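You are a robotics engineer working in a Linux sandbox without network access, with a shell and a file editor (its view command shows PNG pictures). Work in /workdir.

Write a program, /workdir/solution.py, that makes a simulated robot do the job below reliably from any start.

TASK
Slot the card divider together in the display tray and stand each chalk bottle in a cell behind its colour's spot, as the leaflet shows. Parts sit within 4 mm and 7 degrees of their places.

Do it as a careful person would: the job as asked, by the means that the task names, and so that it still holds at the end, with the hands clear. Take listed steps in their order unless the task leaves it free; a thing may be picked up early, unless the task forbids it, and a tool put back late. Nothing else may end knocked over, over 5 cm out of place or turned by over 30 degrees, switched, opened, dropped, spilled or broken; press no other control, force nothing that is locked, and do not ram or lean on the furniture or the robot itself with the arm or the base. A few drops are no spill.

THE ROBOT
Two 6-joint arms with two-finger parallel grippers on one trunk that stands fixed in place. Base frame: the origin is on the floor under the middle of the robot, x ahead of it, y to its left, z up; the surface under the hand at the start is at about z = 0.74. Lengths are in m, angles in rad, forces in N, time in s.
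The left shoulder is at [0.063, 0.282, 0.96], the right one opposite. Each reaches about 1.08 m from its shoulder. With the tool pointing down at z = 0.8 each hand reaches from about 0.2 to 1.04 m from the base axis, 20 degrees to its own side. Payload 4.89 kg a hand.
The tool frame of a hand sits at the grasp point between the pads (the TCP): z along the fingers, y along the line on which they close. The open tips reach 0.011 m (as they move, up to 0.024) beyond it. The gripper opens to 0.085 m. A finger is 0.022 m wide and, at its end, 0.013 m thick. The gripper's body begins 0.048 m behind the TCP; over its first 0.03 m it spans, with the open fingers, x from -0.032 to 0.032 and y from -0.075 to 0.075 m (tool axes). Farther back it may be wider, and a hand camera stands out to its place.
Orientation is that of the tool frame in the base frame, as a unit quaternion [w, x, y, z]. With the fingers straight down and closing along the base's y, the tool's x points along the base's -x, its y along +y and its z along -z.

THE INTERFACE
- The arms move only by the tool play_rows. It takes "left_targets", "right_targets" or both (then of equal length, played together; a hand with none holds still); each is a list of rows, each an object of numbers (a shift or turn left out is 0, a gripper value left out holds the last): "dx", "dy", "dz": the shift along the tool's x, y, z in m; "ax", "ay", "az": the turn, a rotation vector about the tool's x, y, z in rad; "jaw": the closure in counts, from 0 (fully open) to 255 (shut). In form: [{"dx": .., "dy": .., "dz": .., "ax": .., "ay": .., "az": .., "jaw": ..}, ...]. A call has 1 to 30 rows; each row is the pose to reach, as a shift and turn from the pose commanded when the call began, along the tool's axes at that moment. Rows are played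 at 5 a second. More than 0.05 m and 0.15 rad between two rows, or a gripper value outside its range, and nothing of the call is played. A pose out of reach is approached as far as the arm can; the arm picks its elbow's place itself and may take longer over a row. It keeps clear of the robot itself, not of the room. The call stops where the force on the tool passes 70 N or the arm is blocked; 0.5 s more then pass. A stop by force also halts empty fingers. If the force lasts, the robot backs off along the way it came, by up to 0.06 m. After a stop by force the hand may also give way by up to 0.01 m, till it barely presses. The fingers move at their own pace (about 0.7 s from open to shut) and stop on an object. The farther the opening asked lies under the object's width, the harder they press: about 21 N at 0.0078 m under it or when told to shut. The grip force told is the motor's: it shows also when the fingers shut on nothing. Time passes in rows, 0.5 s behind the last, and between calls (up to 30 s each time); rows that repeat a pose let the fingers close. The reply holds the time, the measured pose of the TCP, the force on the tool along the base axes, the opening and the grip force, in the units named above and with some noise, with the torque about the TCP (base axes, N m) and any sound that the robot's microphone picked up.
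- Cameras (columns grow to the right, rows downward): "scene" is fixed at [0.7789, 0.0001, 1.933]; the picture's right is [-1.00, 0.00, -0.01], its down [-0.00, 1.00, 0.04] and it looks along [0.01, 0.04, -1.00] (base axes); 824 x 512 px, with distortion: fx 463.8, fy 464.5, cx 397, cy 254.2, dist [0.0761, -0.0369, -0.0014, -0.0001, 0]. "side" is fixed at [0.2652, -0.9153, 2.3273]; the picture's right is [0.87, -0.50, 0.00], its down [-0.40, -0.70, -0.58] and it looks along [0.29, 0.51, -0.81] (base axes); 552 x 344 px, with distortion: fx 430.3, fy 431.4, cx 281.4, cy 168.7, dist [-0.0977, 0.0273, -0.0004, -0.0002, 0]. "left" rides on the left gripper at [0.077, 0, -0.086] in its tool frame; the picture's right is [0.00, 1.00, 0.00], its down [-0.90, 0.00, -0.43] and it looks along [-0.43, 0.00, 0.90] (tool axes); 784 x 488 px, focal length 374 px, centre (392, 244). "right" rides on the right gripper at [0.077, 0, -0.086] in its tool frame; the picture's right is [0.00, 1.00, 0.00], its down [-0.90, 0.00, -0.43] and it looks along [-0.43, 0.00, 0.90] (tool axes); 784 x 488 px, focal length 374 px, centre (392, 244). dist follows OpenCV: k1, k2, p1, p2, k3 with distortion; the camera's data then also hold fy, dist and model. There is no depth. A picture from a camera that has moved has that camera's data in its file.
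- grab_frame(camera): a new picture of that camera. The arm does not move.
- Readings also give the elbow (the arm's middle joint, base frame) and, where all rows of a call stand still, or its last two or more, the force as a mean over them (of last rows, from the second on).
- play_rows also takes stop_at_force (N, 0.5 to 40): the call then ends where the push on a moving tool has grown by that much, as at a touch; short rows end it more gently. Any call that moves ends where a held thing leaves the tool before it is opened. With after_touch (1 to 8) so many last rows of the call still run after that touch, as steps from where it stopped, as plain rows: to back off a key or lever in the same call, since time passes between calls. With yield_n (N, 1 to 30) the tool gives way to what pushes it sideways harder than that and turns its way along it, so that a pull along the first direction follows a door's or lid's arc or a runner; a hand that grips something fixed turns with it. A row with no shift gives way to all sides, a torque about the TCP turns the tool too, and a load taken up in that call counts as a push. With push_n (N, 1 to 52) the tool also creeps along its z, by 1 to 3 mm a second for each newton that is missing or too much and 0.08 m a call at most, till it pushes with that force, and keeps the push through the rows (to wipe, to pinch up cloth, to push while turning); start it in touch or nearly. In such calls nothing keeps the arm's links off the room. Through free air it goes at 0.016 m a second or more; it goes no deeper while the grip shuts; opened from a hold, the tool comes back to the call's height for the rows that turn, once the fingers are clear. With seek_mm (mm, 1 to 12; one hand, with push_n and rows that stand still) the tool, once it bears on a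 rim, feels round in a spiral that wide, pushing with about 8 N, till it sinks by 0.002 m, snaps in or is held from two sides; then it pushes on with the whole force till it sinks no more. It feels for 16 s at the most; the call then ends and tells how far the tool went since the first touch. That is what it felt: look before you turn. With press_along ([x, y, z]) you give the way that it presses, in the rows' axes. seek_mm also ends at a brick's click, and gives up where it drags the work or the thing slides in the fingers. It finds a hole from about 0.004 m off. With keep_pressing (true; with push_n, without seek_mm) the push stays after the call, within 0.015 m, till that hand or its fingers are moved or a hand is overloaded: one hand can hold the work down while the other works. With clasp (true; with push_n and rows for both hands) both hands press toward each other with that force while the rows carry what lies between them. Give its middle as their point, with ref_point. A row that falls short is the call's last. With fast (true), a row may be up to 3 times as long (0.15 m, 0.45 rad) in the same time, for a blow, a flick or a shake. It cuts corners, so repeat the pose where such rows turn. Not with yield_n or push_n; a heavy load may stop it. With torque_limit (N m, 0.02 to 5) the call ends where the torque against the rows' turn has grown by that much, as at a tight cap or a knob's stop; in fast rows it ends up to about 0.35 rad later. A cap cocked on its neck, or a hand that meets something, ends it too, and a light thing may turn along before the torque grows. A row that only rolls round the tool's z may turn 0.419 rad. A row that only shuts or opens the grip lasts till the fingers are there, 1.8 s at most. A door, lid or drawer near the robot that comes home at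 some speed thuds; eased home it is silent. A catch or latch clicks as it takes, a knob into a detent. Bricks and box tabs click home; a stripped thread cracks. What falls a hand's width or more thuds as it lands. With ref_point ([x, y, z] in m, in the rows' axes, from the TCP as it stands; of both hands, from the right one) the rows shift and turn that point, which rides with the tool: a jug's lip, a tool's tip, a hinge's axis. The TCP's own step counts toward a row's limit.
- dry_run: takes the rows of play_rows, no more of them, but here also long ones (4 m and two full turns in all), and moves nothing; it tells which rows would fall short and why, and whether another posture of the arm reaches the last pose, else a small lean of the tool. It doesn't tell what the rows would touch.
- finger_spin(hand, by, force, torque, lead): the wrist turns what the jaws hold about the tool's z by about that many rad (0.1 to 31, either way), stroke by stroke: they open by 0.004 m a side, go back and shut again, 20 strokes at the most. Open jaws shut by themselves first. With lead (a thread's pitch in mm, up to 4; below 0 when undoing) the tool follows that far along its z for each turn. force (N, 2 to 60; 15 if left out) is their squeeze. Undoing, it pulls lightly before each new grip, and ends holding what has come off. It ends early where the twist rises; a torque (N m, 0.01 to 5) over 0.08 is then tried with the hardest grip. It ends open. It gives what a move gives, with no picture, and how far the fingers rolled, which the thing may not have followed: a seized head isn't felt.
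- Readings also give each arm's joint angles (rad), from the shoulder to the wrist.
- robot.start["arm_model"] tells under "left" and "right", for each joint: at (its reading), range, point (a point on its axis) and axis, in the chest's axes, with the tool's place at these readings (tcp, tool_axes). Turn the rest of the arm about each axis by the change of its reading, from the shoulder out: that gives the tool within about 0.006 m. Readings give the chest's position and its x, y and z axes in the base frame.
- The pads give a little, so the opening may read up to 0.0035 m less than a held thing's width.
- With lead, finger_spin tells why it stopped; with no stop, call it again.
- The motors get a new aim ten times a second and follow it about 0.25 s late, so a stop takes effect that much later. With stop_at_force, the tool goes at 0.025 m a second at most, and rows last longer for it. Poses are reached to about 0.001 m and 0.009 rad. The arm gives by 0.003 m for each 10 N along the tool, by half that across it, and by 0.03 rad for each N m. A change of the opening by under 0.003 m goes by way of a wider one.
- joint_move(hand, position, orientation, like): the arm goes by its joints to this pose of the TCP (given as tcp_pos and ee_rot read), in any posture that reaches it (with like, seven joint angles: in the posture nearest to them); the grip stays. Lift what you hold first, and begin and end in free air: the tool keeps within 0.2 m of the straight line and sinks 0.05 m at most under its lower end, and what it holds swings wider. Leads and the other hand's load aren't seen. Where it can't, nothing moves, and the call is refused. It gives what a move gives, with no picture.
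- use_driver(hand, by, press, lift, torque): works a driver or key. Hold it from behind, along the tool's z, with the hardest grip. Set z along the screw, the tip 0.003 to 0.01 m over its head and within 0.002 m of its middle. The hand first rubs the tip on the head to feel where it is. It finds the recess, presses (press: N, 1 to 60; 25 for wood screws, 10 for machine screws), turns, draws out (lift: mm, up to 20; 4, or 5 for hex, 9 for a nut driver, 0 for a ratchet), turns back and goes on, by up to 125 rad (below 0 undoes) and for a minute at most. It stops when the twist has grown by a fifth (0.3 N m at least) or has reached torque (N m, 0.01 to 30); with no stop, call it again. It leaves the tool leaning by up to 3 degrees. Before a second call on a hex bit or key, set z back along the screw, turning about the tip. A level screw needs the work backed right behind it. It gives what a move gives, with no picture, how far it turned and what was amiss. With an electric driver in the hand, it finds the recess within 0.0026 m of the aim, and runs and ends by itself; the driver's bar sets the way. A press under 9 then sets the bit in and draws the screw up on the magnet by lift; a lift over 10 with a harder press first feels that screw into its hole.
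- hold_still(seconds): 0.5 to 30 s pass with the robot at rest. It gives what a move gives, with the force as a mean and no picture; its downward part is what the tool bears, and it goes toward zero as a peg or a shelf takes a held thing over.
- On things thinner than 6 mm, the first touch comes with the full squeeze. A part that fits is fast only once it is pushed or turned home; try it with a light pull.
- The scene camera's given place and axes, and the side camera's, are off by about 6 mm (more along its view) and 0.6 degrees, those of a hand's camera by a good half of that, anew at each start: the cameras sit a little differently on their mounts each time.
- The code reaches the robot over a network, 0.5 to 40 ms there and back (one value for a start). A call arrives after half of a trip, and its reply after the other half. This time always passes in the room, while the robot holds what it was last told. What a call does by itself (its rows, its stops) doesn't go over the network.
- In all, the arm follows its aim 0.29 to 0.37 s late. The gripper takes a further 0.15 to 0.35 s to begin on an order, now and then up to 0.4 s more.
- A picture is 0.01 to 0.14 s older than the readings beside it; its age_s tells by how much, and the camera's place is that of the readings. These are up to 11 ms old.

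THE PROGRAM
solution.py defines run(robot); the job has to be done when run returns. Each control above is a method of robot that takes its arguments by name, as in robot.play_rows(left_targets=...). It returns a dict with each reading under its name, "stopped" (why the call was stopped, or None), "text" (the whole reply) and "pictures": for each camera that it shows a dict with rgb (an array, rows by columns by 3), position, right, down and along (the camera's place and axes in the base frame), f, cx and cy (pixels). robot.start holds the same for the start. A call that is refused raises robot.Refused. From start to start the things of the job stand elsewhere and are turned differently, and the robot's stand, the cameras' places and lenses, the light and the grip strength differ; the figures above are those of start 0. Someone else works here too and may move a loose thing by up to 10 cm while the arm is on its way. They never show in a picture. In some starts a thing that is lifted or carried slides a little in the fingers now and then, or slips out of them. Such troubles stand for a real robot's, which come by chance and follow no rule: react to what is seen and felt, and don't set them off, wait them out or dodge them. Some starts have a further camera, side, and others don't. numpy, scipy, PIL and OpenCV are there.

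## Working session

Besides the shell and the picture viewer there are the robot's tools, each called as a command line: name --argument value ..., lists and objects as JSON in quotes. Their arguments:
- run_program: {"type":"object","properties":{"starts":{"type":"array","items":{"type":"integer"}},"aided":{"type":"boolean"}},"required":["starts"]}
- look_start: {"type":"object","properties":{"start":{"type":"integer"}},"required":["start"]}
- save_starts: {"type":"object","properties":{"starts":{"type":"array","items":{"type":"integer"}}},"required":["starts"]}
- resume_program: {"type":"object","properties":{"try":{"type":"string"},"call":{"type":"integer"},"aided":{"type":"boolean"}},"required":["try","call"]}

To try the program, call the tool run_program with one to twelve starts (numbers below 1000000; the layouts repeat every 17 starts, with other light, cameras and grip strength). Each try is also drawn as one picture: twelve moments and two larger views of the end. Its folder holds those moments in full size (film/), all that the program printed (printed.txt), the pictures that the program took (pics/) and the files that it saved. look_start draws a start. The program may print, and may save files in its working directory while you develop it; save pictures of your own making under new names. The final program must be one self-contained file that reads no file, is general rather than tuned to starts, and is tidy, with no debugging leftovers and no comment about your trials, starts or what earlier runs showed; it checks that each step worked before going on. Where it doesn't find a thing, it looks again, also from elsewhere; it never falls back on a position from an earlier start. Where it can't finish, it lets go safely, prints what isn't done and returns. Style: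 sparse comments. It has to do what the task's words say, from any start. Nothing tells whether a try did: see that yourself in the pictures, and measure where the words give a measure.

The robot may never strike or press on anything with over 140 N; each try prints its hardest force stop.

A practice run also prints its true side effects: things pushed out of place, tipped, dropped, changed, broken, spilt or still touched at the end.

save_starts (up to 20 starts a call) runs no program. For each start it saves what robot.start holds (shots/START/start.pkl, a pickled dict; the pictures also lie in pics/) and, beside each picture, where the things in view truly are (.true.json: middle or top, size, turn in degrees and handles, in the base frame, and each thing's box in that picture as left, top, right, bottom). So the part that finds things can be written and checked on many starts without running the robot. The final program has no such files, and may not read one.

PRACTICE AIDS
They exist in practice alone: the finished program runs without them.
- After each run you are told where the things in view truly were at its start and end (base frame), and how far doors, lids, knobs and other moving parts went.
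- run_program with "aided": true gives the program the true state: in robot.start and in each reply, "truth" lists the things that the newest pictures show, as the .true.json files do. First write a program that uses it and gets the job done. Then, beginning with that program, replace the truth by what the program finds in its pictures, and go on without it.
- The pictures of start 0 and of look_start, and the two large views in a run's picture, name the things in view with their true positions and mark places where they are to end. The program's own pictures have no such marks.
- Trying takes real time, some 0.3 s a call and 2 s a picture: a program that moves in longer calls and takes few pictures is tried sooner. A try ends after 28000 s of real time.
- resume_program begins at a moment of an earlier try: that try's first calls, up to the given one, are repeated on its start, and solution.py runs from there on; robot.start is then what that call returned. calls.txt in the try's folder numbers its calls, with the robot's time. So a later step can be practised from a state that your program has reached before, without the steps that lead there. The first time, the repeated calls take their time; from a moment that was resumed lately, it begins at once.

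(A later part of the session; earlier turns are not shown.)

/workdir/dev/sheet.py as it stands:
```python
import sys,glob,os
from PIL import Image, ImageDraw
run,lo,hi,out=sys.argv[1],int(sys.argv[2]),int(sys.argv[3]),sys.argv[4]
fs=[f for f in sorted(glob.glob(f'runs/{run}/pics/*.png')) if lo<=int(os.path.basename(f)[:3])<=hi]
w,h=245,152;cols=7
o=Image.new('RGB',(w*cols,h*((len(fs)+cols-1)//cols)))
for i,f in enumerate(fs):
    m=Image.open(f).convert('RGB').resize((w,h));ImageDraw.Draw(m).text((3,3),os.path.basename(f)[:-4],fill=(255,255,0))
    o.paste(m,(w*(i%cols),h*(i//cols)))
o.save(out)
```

View /workdir/runs/061_start409/film.png

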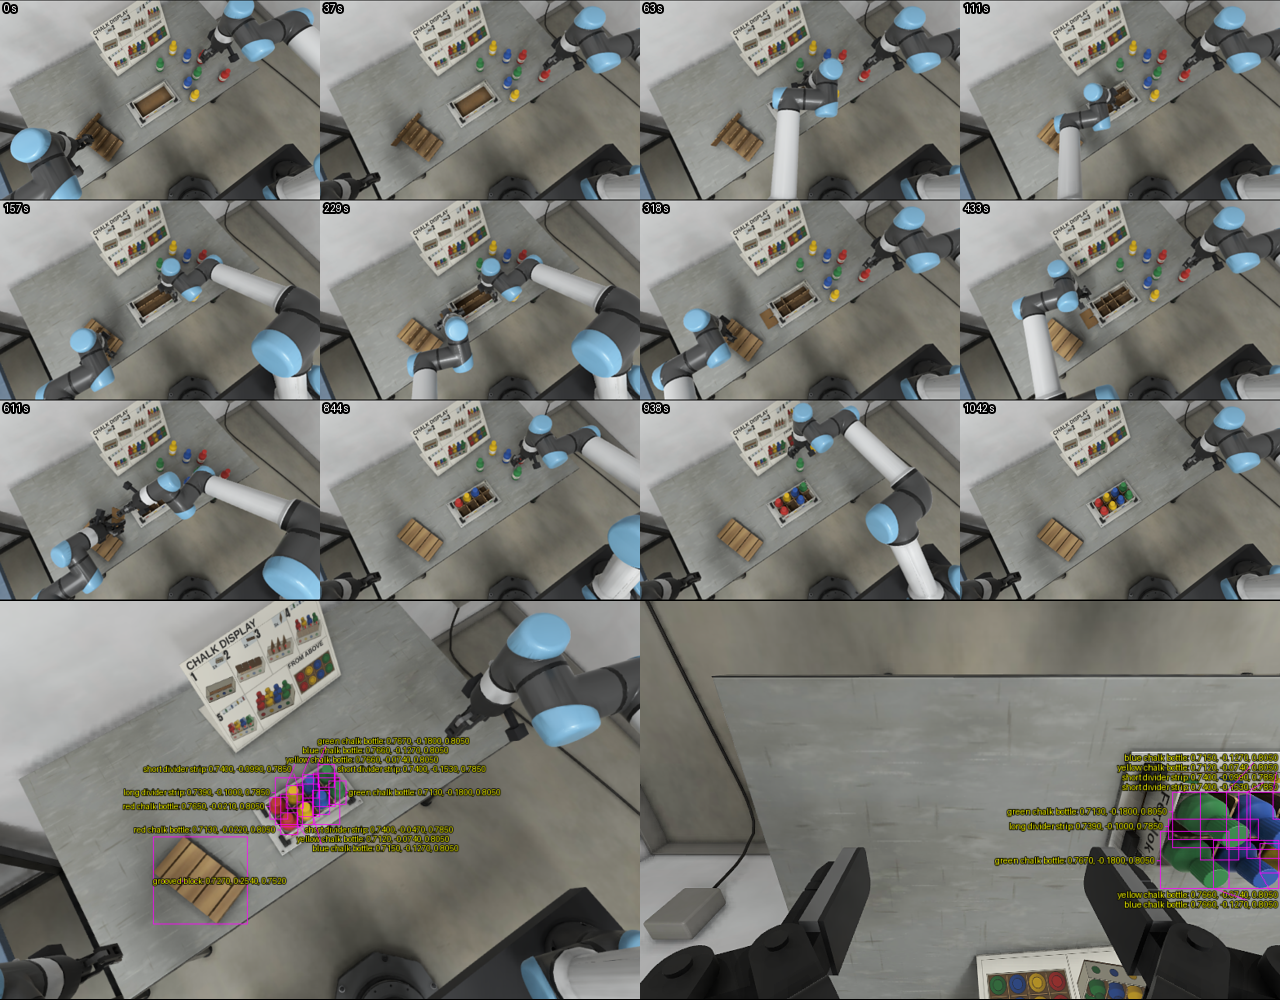

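```bash
cd /workdir; for s in 401 406 408 403 404 410 400 405; do python3 dev/sheet.py 061_start$s 0 999 /tmp/s$s.png; done; python3 dev/sheet.py 061_start409 72 330 /tmp/s409.png; cat src/h_job.py
```

```text
class Job:
    def __init__(self, robot):
        readings = dict(robot.start)
        self.left, self.right = Hand(robot, "left", readings), Hand(robot, "right", readings)
        self.tray = self.spots = self.block = self.emptied = None
        self.grooves, self.strays, self.slotted, self.divider = [0, 1, 2, 3], [], [], {}
        self.steadying, self.fumbles, self.pushes = False, 0, []
        self.bottles, self.cells, self.trimmed = [], {}, set()

    def do(self):
        self.left.park()
        self.measure_tray()
        self.set_long_strip()
        for slot in (1, 0, -1):
            self.set_short_strip(slot)
        self.true_up_divider()
        self.left.park()
        for _ in range(5):
            self.fill_cells()
            if self.check_cells():
                return
        raise Trouble("not all bottles stand in the middle of their cells")

    def undone(self):
        strips = [f"{4 - len(self.slotted)} of the 4 strips"] if len(self.slotted) < 4 else []
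        return strips + ([f"{8 - len(self.cells)} of the 8 bottles"] if len(self.cells) < 8 else [])

    def clear_hands(self):
        for hand in (self.left, self.right):
            try:
                if hand.holding and np.linalg.norm(hand.aim - hand.source[0]) > 0.01:
                    hand.put_back()
                elif hand.holding or hand.aim[2] < 0.88:
                    hand.release()
                hand.park()
            except (Trouble, Lost, hand.robot.Refused):
                print(f"The {hand.side} hand could not be taken clear.")

    def strips(self):
        standing = [self.block.strip(groove) for groove in self.grooves]
        return standing + [self.seat(slot) for slot in self.slotted] + self.strays

    def things(self, but=None):
        """Points on all that is known to be on the table."""
        boxes = [skin(thing.corners()) for thing in self.strips() + [self.block]]
        bottles = [bottle.skin() for bottle in self.bottles + list(self.cells.values()) if bottle is not but]
        return np.concatenate([self.tray.skin()] + boxes + bottles)

    def feel_down(self, hand, tcp, enough, nudges, force=5):
        """Lowers the tool to tcp, and tries beside it (mm) while it meets something more than enough above."""
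        for nudge in nudges:
            goal = tcp + self.tray.axes @ [*nudge, 0] / 1000
            if np.any(nudge):
                hand.go(at_height(goal, hand.aim[2] + 0.004), step=0.003, rest=1)
            if hand.go(goal, step=0.004, touch=force) or hand.tcp[2] < tcp[2] + enough:
                return True
        return False

    # The tray

    def measure_tray(self):
        for target in ((0.8, -0.1), (0.8, 0.08), (0.8, -0.28), (0.95, -0.05), (0.65, -0.05)):
            tray = find_tray(self.right.look_at(np.array([*target, RIM]), 0.34))
            if tray:
                break
        else:
            raise Trouble("the tray was not found")
        groups = []
        for hand in (self.right, self.left):
            views = []
            for extra in (0.0, 0.04):
                poses = ((0, 12, 0.22, 0.08), (0, 12, 0.22, -0.08), (70 * hand.sign, -10, 0.26, 0),
                         (-60 * hand.sign, -10, 0.26, 0), (-115 * hand.sign, -15, 0.26, 0))
                views += [hand.look_at(tray.point(0, aside), distance + extra, yaw, lean)
                          for yaw, lean, distance, aside in poses]
                fitted = calibrate(tray, [views])
                if fitted:
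                    break
            else:
                raise Trouble(f"the {hand.side} camera could not be matched to the tray")
            tray = fitted
            groups.append(views)
            hand.park()
        self.tray = calibrate(tray, groups) or tray
        self.right.mount, self.left.mount = (views[0].mount for views in groups)
        self.spots = read_spots(self.tray, sum(groups, []))
        if not self.spots:
            self.spots = read_spots(self.tray, [self.left.look_at(self.tray.point(-0.055, 0, -0.03), 0.24, 0, 35)])
        if not self.spots:
            raise Trouble("the colour spots could not be read")

    # The divider

    def seat(self, slot):
        """The place of the short strip in a slot (1, 0, -1 from the left), or of the long strip (None)."""
        top = self.tray.point(0, (slot or 0) * PITCH, STRIP_HEIGHT - TRAY_DEPTH)
        return Strip(LONG, top, turn(self.tray.yaw - 90)) if slot is None else Strip(SHORT, top, self.tray.axes)

    def search_block(self):
        for target in ((0.82, 0.3), (0.8, 0.48), (0.9, 0.15), (0.7, 0.2), (0.97, 0.4)):
            view = self.left.look_at(np.array([*target, TABLE]), 0.42)
            self.block = find_block(view, self.grooves, self.strays, self.tray)
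            if self.block:
                return
        raise Trouble("the block with the strips was not found")

    def block_unmoved(self, view, leeway):
        before, self.block = self.block, find_block(view, self.grooves, self.strays, self.tray, self.block)
        return self.block and np.abs(self.block.corners() - before.corners()).max() < leeway

    def strip_grasp(self, point, yaws, seat, leans):
        """The tool's pose for pinching an upright strip there that also suits its seat."""
        def cost(angles):
            axes, later = tool(*angles), tool(seat.yaw, angles[1])
            tcp = tcp_for(point, axes)
            slack = min(self.left.slack(tcp, axes), self.left.slack(tcp + 0.1 * UP, axes),
                        self.left.slack(tcp_for(seat.top + 0.09 * UP, later), later))
            return angles[1] + 3 * abs(angles[2]) + 20000 * max(0.0, 0.011 - slack)

        axes = tool(*min(itertools.product(yaws, leans, (0, -3, 3, -6, 6, -9, 9)), key=cost))
        return tcp_for(point, axes), axes

    def poise(self, tcp, axes, above=0.06):
        self.left.travel(self.left.drawn_in(tcp + above * UP, axes), axes, 0.032)

    def pinch(self, strip, tcp, seat):
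        """Comes down on an upright strip and grips it; gives the tool's pose that would put it in its seat."""
        hand = self.left
        if hand.go(tcp, step=0.006, touch=5):
            yaw, lean, _ = tool_angles(hand.axes)
            offset = (strip.top - hand.tcp) @ hand.axes * [1, 0, 1]
            later = tool(seat.yaw, lean - strip.pitch * np.cos(np.radians(yaw - strip.yaw)))
            if hand.grip(*CARD_WIDTHS):
                self.fumbles = 0
                return seat.top - later @ offset, later
        hand.set_jaw(0.03)
        hand.rise(0.06)
        return None

    def choices(self, strays):
        """The grooves whose strips can be pinched beside these fallen ones, each with the depth; deepest first."""
        points = np.concatenate([np.zeros((0, 3))] + [skin(stray.corners(), 0.004) for stray in strays])
        axes = tool(self.block.yaw - 90)
        tcps = {(groove, bite): tcp_for(self.block.strip(groove).point(0, 0, -bite), axes)
                for bite in (STRIP_BITE, 0.006, 0.001, -0.003) for groove in self.grooves}
        return [choice for choice, tcp in tcps.items() if hand_room(tcp, axes, (0.032, CARD), points) > 0.001]

    def take_strip(self, seat, leans):
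        """Grips the next strip in the block; a further try looks at it from elsewhere."""
        hand = self.left
        for swing, above in ((0, 0.06), (0, 0.075), (-12, 0.09), (12, 0.06), (-12, 0.075), (12, 0.09)):
            if not self.block:
                self.search_block()
            if not self.choices(self.strays):
                break
            groove, bite = self.choices(self.strays)[0]
            face = hand.look_at(self.block.strip(groove).top, 0.15 if groove else 0.19, self.block.yaw + swing, 5)
            if not self.block_unmoved(face, 0.02):
                continue
            usual = self.block.strip(groove)
            strip = fit_strip(usual, [face], [0.006, 0.006, 0.001, 2, 1], (26, 14, 8, 4, 3))
            if not strip:
                self.block = None
                continue
            # A strip that leans in its groove is gripped over the groove, so that the fingers right it.
            aside = (strip.top - usual.top) @ usual.axes[:, 1]
            point = strip.point(0, np.clip(aside, -0.0015, 0.0015) - aside, -bite)
            tcp, axes = self.strip_grasp(point, (strip.yaw, strip.yaw + 180), seat, leans)
            self.poise(tcp, axes, above)
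            edge_on = hand.look()
            if not self.block_unmoved(edge_on, 0.006):
                continue
            strip = fit_strip(strip, [face, edge_on], [0.002, 0.002, 0.001, 1, 2], (6, 4, 3)) or strip
            pose = self.pinch(strip, tcp, seat)
            if pose:
                self.grooves.remove(groove)
                self.emptied = strip
                return pose
            if groove:
                self.grooves.sort(key=lambda other: other == groove)
        raise Trouble("no strip could be taken from the block")

    def carry_strip(self, seat, leans, lower):
        """Takes a strip to its seat and lowers it there; one that slips away or jams is sought and taken anew."""
        left, place = self.left, None
        for _ in range(14):
            if place is None and self.strays and not self.choices(self.strays):
                place = self.strays.pop().middle
            stray = place is not None and self.search_strip(seat, place)
            if stray and seat.length == SHORT and stray.within(seat):
                left.travel(seat.top + 0.1 * UP, self.steepest(seat.top, seat.yaw))
                return
            try:
                pose = self.take_stray(stray, seat, leans) if stray else self.take_strip(seat, leans)
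                if pose:
                    tcp, axes = pose
                    left.rise(0.1 if left.aim[2] < 0.9 else 0.01)
                    left.travel(tcp + self.tray.axes @ [0, 0.07, 0.1], axes, level=0.915)
                    left.go(tcp + 0.1 * UP)
                    if lower(tcp):
                        return
                    left.put_back()
                place = None if stray in self.strays else left.tcp
            except Lost as lost:
                place = lost.place
                left.rise(0.04)
                if not self.steadying:
                    self.right.park()
        raise Trouble("a strip could not be brought to its place")

    def set_long_strip(self):
        left, right, seat = self.left, self.right, self.seat(None)
        nudges = [(0, y) for y in (0, 2, -2, 4, -4, 6, -6)]
        self.carry_strip(seat, (20, 25, 30), lambda tcp: self.feel_down(left, tcp - 0.004 * UP, 0.028, nudges, 4))
        left.source = left.aim, left.aim_axes
        # It can't stand alone, so the right hand holds it until a short strip crosses it.
        axes = tool(self.tray.yaw + 90)
        tcp = tcp_for(seat.point(0.085, 0, -0.01), axes)
        right.travel(tcp + 0.07 * UP, axes, 0.022)
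        if not right.go(tcp, step=0.006, touch=5):
            raise Trouble("the long strip is not where it was set down")
        right.settle(tcp, self.tray.axes[:, 0])
        right.set_jaw(0.007)
        left.set_jaw(0.016)
        if not right.grip(*CARD_WIDTHS):
            raise Trouble("the right hand missed the long strip")
        left.rise(0.06)
        self.slotted.append(None)
        self.steadying = True

    def see_divider(self, slots, views):
        """The strips of these slots as they stand; None for one that doesn't show."""
        def clear_of_hand(points):
            return np.linalg.norm(points - self.right.tcp, axis=1) > 0.04

        spread = [0.002, 0.003, 0.002 if len(views) > 1 else 0.0005, 3, 0.5]
        for slot in slots:
            guess = self.divider.get(slot) or self.seat(slot)
            self.divider[slot] = fit_strip(guess, views, spread, (16, 8, 4, 3), clear_of_hand)
        return [self.divider[slot] for slot in slots]

    def set_short_strip(self, slot):
        left, right, seat = self.left, self.right, self.seat(slot)
        for yaw, aside in ((0, 0.03), (-25, 0.05), (20, 0.06)):
            long, = self.see_divider([None], [left.look_at(seat.point(0, aside), 0.17, yaw, 5)])
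            if long:
                break
        else:
            raise Trouble("the long strip doesn't stand in the tray")
        shift = np.clip((long.point(-slot * PITCH) - seat.top) @ self.tray.axes, -0.002, 0.002)
        seat = seat.moved(shift * [0.5, 1, 0])

        def lower(tcp):
            nudges = [(0, 0), (1.5, 0), (-1.5, 0), (0, 1.5), (0, -1.5), (3, 0), (-3, 0), (4.5, 0), (-4.5, 0)]
            if not self.feel_down(left, tcp + 0.048 * UP, 0.002, nudges):
                return False
            if self.steadying:
                right.set_jaw(0.006)
            return self.feel_down(left, at_height(left.aim, tcp[2] + 0.028), 0.003, nudges[:7], 7)

        self.carry_strip(seat, (0, 10, 15, 20, 25, 30, 35), lower)
        left.set_jaw(0.012)
        left.rise(0.03)
        if not self.press(seat.top):
            raise Trouble("a short strip would not go down in its slot")
        self.slotted.append(slot)
        if self.steadying:
            self.steadying = False
            right.set_jaw(0.018)
            right.rise(0.06)
            right.park()

    def steepest(self, point, yaw):
        """The tool's axes that lean least for working at the point."""
        options = (tool(yaw, lean) for lean in (0, 10, 20))
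        return next((axes for axes in options if self.left.slack(point + 0.07 * UP, axes) > 0.012), tool(yaw, 30))

    def press(self, point):
        """Pushes the divider down there with the shut fingertips; tells whether it is flush."""
        hand = self.left
        hand.set_jaw(0.0)
        tcp = point - tip_reach(0) * hand.aim_axes[:, 2] + 0.011 * abs(hand.aim_axes[2, 0]) * UP
        hand.go(at_height(tcp, hand.aim[2]), rest=0)
        for force in (5, 10, 18):
            hand.go(tcp - 0.006 * UP, step=0.003, touch=force)
            flush = hand.tcp[2] < tcp[2] + 0.0015
            hand.rise(0.06 if flush else 0.004)
            if flush:
                return True
        return False

    def true_up_divider(self):
        """Measures the divider; pinches a strip that stands askew into line and presses one that stands high."""
        hand, slots, middle, felt_flush = self.left, [None, 1, 0, -1], self.seat(None).top, []
        for attempt, leeway in enumerate((0.0028, 0.0028, 0.0032, 0.0036)):
            sides = (0, 5), (-60, -5), (-130, 5)
            views = [hand.look_at(middle, 0.22, yaw + 10 * attempt, lean) for yaw, lean in sides]
            self.tray = refit_tray(self.tray, views)
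            if not all(self.see_divider(slots, views)):
                continue
            faults = []
            for slot, end in itertools.product(slots, (1, -1)):
                seat, strip = self.seat(slot), self.divider[slot]
                along = end * (seat.length / 2 - 0.024)
                _, aside, up = (strip.point(along) - seat.point(along)) @ seat.axes
                high = up > 0.0025 and (slot, end) not in felt_flush
< truncated lines 309-514 >
...) - room.min() - room.mean()
                cost += 0.1 * sum(unit(earlier) @ unit(shift) > 0.7 for earlier in in_vain)
                options += [(cost + 0.03 * abs(off), stray.middle + side * out + off * along, shift)
                            for off in (0, 0.5, -0.5)]
        return [option[1:] for option in sorted(options, key=first)]

    def push_stray(self, stray, things):
        hand, around = self.left, np.concatenate([things, skin(stray.corners())])
        for edge, shift in self.plan_pushes(stray, things):
            start = edge - 0.02 * unit(shift)
            outwards = np.cross(flat(hand.bearing(start)), UP)
            for level, lean, spin in itertools.product((0, JIG_PLATE, BLOCK[2]), (0, 15, 30), (0, 180, 90, 270)):
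                axes = rot(np.radians(lean) * outwards) @ tool(heading(shift) + spin)
                tip = at_height(start, TABLE + level + 0.003 + 0.013 * np.sin(np.radians(lean)))
                tcp = tip - tip_reach(0) * axes[:, 2]
                path = np.linspace(tcp, tcp + shift + 0.008 * unit(shift), 9)
                clear = (hand.reaches(p, axes, 0.004) and hand_room(p, axes, (0.0,), things) > 0.002 for p in path)
                if TABLE + level < edge[2] and hand_room(tcp, axes, (0.0,), around) > 0.002 and all(clear):
                    hand.travel(hand.drawn_in(tcp + 0.06 * UP, axes), axes, 0.0)
                    hovering = hand.go(tcp - 0.0045 * UP, step=0.003, touch=3)
                    hand.slide(path[-1] - tcp, 30, None if hovering and level == BLOCK[2] else 2)
                    hand.rise(0.05)
                    self.pushes.append((stray.middle, shift))
                    return True
        return False

    def prop_up(self, hand, strip):
        """Takes the long strip in the tray a step towards leaning steeply on a wall; gives it if felt to lean there."""
        foot, lying = strip.point(0, 0, -STRIP_HEIGHT), strip.axes[2, 2] < 0.45
        side = np.sign((strip.top - foot) @ self.tray.axes[:, 0]) * (-1 if lying else 1)
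        way, middle, felt = side * self.tray.axes[:, 0], self.tray.point(0, 0, -TRAY_DEPTH), None
        corner = middle + TRAY_HALF[0] * way
        gap = (corner - foot) @ way
        if lying and gap > 0.005:
            # Quick strokes with one corner of the fingers drag it along best.
            axes = tool(self.tray.yaw, 8, 8)
            start = middle - 0.016 * way - tip_reach(0) * axes[:, 2]
            hand.travel(start + 0.04 * UP, axes, 0.0)
            for _ in range(1 + int(gap / 0.015)):
                hand.go(start + 0.014 * UP, step=0.01)
                if not hand.go(start, step=0.003, touch=3):
                    hand.slide(0.032 * way, 15, 4)
                hand.rise(0.008)
            return None
        axes = rot(np.radians(8 if lying else -5) * np.cross(UP, way)) @ tool(self.tray.yaw)
        corner -= tip_reach(0) * axes[:, 2] + 0.011 * unit(np.cross(np.cross(axes[:, 2], way), axes[:, 2]))
        start = corner - (gap + lying * STRIP_HEIGHT + 0.005) * way
        hand.travel(hand.drawn_in(start - 0.08 * axes[:, 2], axes), axes, 0.0)
        hand.go(start - 0.004 * UP, step=0.003, touch=3)
        if not lying:
            hand.go(corner - 0.011 * way + 0.003 * UP, step=0.002, touch=4)
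            felt = sunk_strip(self.tray, side, (corner - hand.tcp) @ way - CARD)
        elif not hand.go(corner - (STRIP_HEIGHT - 0.008) * way, step=0.002, touch=5):
            # Squeezed into the corner, the strip clings to the finger with its free edge and swings up with it.
            radius, angles = (corner - hand.tcp) @ way - 0.002, np.radians(np.arange(-2.5, 46, 2.5).clip(0))
            hand.follow(corner + radius * (np.outer(np.sin(angles), UP) - np.outer(np.cos(angles), way)))
            for short, force in ((0.02, 25), (0.015, 25), (0.003, 3)):
                hand.go(corner - short * way + 0.045 * UP, step=0.002, touch=force)
        hand.go(hand.aim - 0.025 * way, step=0.005, rest=0)
        return felt

    # The bottles

    def survey_bottles(self, wide):
        """Finds the bottles that stand or lie on the table; if wide, also farther off, in the tray or against it."""
        targets = [(0.72, -0.22), (0.72, -0.48), (0.93, -0.48), (0.93, -0.22)]
        if wide:
            targets += [(0.9, 0), (0.82, 0.17), (0.65, 0.15), (0.62, -0.08), (0.6, -0.35), (0.75, -0.68), (1.02, -0.35)]
        views = [self.right.look_at(np.array([x, y, TABLE + 0.07]), 0.38, 0, 30 * max(0.0, x - 0.72))
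                 for x, y in targets]
        placed = list(self.cells.values())
        self.bottles = find_bottles(views, placed, functools.partial(bottle_on_table, self.tray))
        if wide:
            self.bottles += find_bottles(views, placed + self.bottles, bottle_anywhere)

    def cap_grasp(self, bottle, foot):
        """The tool's axes for taking the bottle by its cap and for standing it on foot."""
        things = self.things(bottle)
        plans = [(lean, self.right.best_turn(bottle.point(CAP_BITE), lean, 0.048, things, 0.14),
                  self.right.best_turn(foot + CAP_BITE * UP, lean, 0.038, things, 0.12))
                 for lean in (0, 10, 15, 20, 25, 30, 35, 40)]
        _, taking, setting = min(plans, key=lambda plan: plan[0] + plan[1][0] + plan[2][0])
        return taking[1], setting[1]

    def take_bottle(self, bottle, foot):
        """Grips the bottle if it is still about there; gives the tool's pose that would stand it on foot."""
        hand = self.right
        for _ in range(3):
            axes, later = self.cap_grasp(bottle, foot)
            hand.travel(hand.drawn_in(tcp_for(bottle.point(CAP_BITE), axes) + 0.06 * UP, axes), axes, 0.085, 0.93)
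            if self.tray.covers(bottle.foot):
                break
            view = hand.look()
            seen = refit_bottle(bottle, [view])
            if min(seen.shares([view]), default=0) < 0.85:
                return None
            moved, bottle.foot = np.linalg.norm(seen.foot - bottle.foot), seen.foot
            if moved < 0.01:
                break
        tcp = tcp_for(bottle.point(CAP_BITE), axes)
        hand.go(tcp + 0.045 * UP, jaw=0.04 if self.tray.covers(bottle.foot) else 0.048)
        if hand.go(tcp, step=0.006, touch=4):
            offset = (bottle.foot - hand.tcp) @ hand.axes * [1, 0, 1]
            if hand.grip(0.022, 0.031):
                return foot - later @ offset, later
        hand.set_jaw(0.044)
        return None

    def cell_floor(self, row, column):
        """The middle of a cell between the walls and the strips as they stand."""
        middle = self.tray.cell(row, column)
        for slot in (None, 2 - column, 1 - column):
            if slot in self.divider:
                strip, seat = self.divider[slot], self.seat(slot)
                along, across = (middle - seat.top) @ seat.axes[:, 0], seat.axes[:, 1]
                middle = middle + 0.4 * ((strip.point(along) - seat.point(along)) @ across) * across
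        return middle

    def inspect_cell(self, cell, view):
        """Notes the bottle that stands in the cell; tells whether there is one."""
        middle = self.tray.cell(*cell)
        self.cells.pop(cell, None)
        bottle = bottle_in_cell(Bottle(self.spots[cell[1]], middle), [view])
        if bottle and np.linalg.norm(bottle.foot - middle) < 0.012:
            self.cells[cell] = bottle
        return cell in self.cells

    def filled(self, cell):
        """Whether a bottle stands in the cell's middle; less is asked once its place has been trimmed."""
        leeway = 0.0028 if cell in self.trimmed else 0.0018
        return cell in self.cells and np.linalg.norm(self.cells[cell].foot - self.tray.cell(*cell)) < leeway

    def carry_bottle(self, bottle, tcp, axes):
        """Lowers the held bottle to the tool's pose and lets go; if it won't go in, sets it back."""
        hand = self.right
        if bottle in self.bottles:
            self.bottles.remove(bottle)
            hand.rise(CARRY - hand.aim[2], 0.025)
            hand.go(hand.drawn_in(at_height(tcp, CARRY), axes), axes)
            hand.go(tcp + 0.1 * UP)
        else:
            hand.go(tcp + 0.005 * UP, axes, step=0.002)
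        nudges = [(0, 0)] + [r * flat(yaw)[:2] for r in (2.5, 5) for yaw in (0, 180, 90, 270)]
        if not self.feel_down(hand, tcp - 0.005 * UP, 0.035, nudges, 4):
            hand.put_back()
            return False
        hand.release()
        hand.rise(0.04)
        hand.go(hand.drawn_in(tcp + 0.075 * UP, axes), jaw=0.06)
        return True

    def stand_in_cell(self, bottle, cell):
        """One try at it, from the table or from elsewhere in the cell."""
        hand, foot = self.right, self.cell_floor(*cell)
        if cell in self.cells:
            self.trimmed.add(cell)
        with contextlib.suppress(Lost):
            pose = self.take_bottle(bottle, foot)
            if pose and self.carry_bottle(bottle, *pose) and self.inspect_cell(cell, hand.look()):
                return
        self.bottles = []
        self.inspect_cell(cell, hand.look_at(foot + 0.1 * UP, 0.18))

    def fill_cells(self):
        """Works on the cells till each is filled or has had its share of tries."""
        tries = dict.fromkeys(CELLS, 0)
        while todo := [cell for cell in CELLS if not self.filled(cell) and tries[cell] < 10]:
            cell, bottle = self.next_bottle(todo, tries)
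            tries[cell] += 1
            if bottle.standing:
                self.stand_in_cell(bottle, cell)
            else:
                self.right_bottle(bottle)
        if not all(map(self.filled, CELLS)):
            raise Trouble("a bottle could not be brought to its cell")

    def next_bottle(self, todo, tries):
        """The cell to work on and the bottle for it; looks about while not all bottles are accounted for."""
        def options():
            pairs = [(cell, self.cells[cell]) for cell in todo if cell in self.cells]
            return pairs or [(cell, b) for cell in todo for b in self.bottles if b.paint == self.spots[cell[1]]]

        # What blocks the tray goes first; a fallen bottle waits till there is more room around it.
        def rank(option):
            cell, bottle = option
            in_tray = self.tray.covers(bottle.point(0.055))
            return tries[cell] // 3, not in_tray, not bottle.standing, cell[0], bottle.foot[0]

        if not options():
            self.survey_bottles(wide=False)
            if len(self.bottles) + len(self.cells) < len(CELLS):
                self.survey_bottles(wide=True)
        if not options():
            self.survey_bottles(wide=True)
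        if not options():
            raise Trouble(f"no {self.spots[todo[0][1]]} bottle was found")
        return min(options(), key=rank)

    def plan_regrip(self, bottle, things):
        """At what height and lean against its axis to grip a fallen bottle, and the tool's axes; or None."""
        hand, plans = self.right, []
        heights = (BODY_BITE, CAP_BITE) if bottle.axis[2] > 0.5 else (BODY_BITE, HEEL_BITE)
        for height, lean, side, spin in itertools.product(heights, (0, 20, 35, 40, 45, 50, 70, 90, 105, 120, 135, 145),
                                                          (1, -1), range(0, 360, 10)):
            point, axes = bottle.point(height), bottle.axes @ tool(spin, side * lean)
            if axes[2, 2] < -0.5 and abs(axes[2, 1]) < 0.55 and (height == CAP_BITE or lean >= 35):
                cost = hand.strain(point, axes, opening_for(height), things, 0.1) + 25 * abs(axes[2, 1]) + lean / 3
                cost += 25 * (lean > 50) + 15 * (height == HEEL_BITE)
                cost += 40 * hand.has_missed(tcp_for(point, axes), axes)
                plans.append((cost, height, side * lean, axes))
        cost, *plan = min(plans, key=first)
        return plan if cost < 110 else None

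    def plan_setdown(self, height, lean, things):
        """The tool's pose that stands a bottle so gripped on a free place, or else lays it there."""
        if abs(lean) <= 50:
            level, room, swings = height, 0.09, range(-150, 151, 15)
        else:
            level, room, swings = BODY, 0.13, (90, 135, -135, -90) if lean > 0 else (90, 45, -45, -90)
            lean -= 90 * np.sign(lean)
        options, footprint = [], cKDTree(things[:, :2])
        for x, y in itertools.product((-0.07, 0.0, 0.07), np.arange(-0.51, -0.2, 0.07)):
            goal = at_height(self.tray.point(x, y), TABLE + level)
            strain, axes = self.right.best_turn(goal, lean, opening_for(height), things, 0.1, swings)
            crowding = max(0.0, room - footprint.query(goal[:2])[0])
            options.append((strain + 1500 * crowding + 200 * np.hypot(x, y + 0.3), goal, axes))
        _, goal, axes = min(options, key=first)
        return tcp_for(goal, axes), axes

    def right_bottle(self, bottle):
        """Stands a fallen bottle up on a free place, or first lays it there so that the arm can."""
        hand = self.right
        self.bottles.remove(bottle)
        things, self.bottles = self.things(), []
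        swings = (0, -30) if bottle.lying else (0, -70, 70)
        views = [hand.look_at(bottle.point(0.055), 0.24, hand.bearing(bottle.foot) + swing) for swing in swings]
        bottle = refit_bottle(bottle, views)
        plan = bottle.shows(views) and self.plan_regrip(bottle, things)
        if not plan:
            return
        height, lean, axes = plan
        goal, later = self.plan_setdown(height, lean, things)
        tcp, opening = tcp_for(bottle.point(height), axes), opening_for(height)
        hand.travel(hand.drawn_in(tcp + 0.08 * UP, axes), axes, opening, 0.97)
        with contextlib.suppress(Lost):
            if not hand.go(tcp, step=0.005, touch=4):
                hand.rise(0.001)
            if hand.aim[2] < tcp[2] + 0.012 and hand.grip(opening - 0.026, opening - 0.014):
                goal = goal + later @ axes.T @ (hand.aim - tcp)
                hand.travel(goal + 0.03 * UP, later, level=0.895 + max(height, CAP[1][0] - height))
                hand.go(goal - 0.012 * UP, step=0.003, touch=3)
            else:
                hand.misses.append((tcp, axes))
            hand.set_jaw(opening + 0.002)
            hand.go(hand.aim - 0.05 * hand.aim_axes[:, 2] + 0.02 * UP, step=0.015, rest=0)

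    def check_cells(self):
        for column in range(4):
            target = (self.tray.cell(0, column) + self.tray.cell(1, column)) / 2 + 0.1 * UP
            view = self.right.look_at(target, 0.17, 0, -10)
            for row in (0, 1):
                self.inspect_cell((row, column), view)
        return all(map(self.filled, CELLS))


def run(robot):
    job = Job(robot)
    try:
        job.do()
        print("The divider is built and all bottles stand in their cells.")
    except Exception as trouble:
        print(f"Not finished: {trouble}. Still to place: {' and '.join(job.undone()) or 'nothing'}.")
    job.clear_hands()
```

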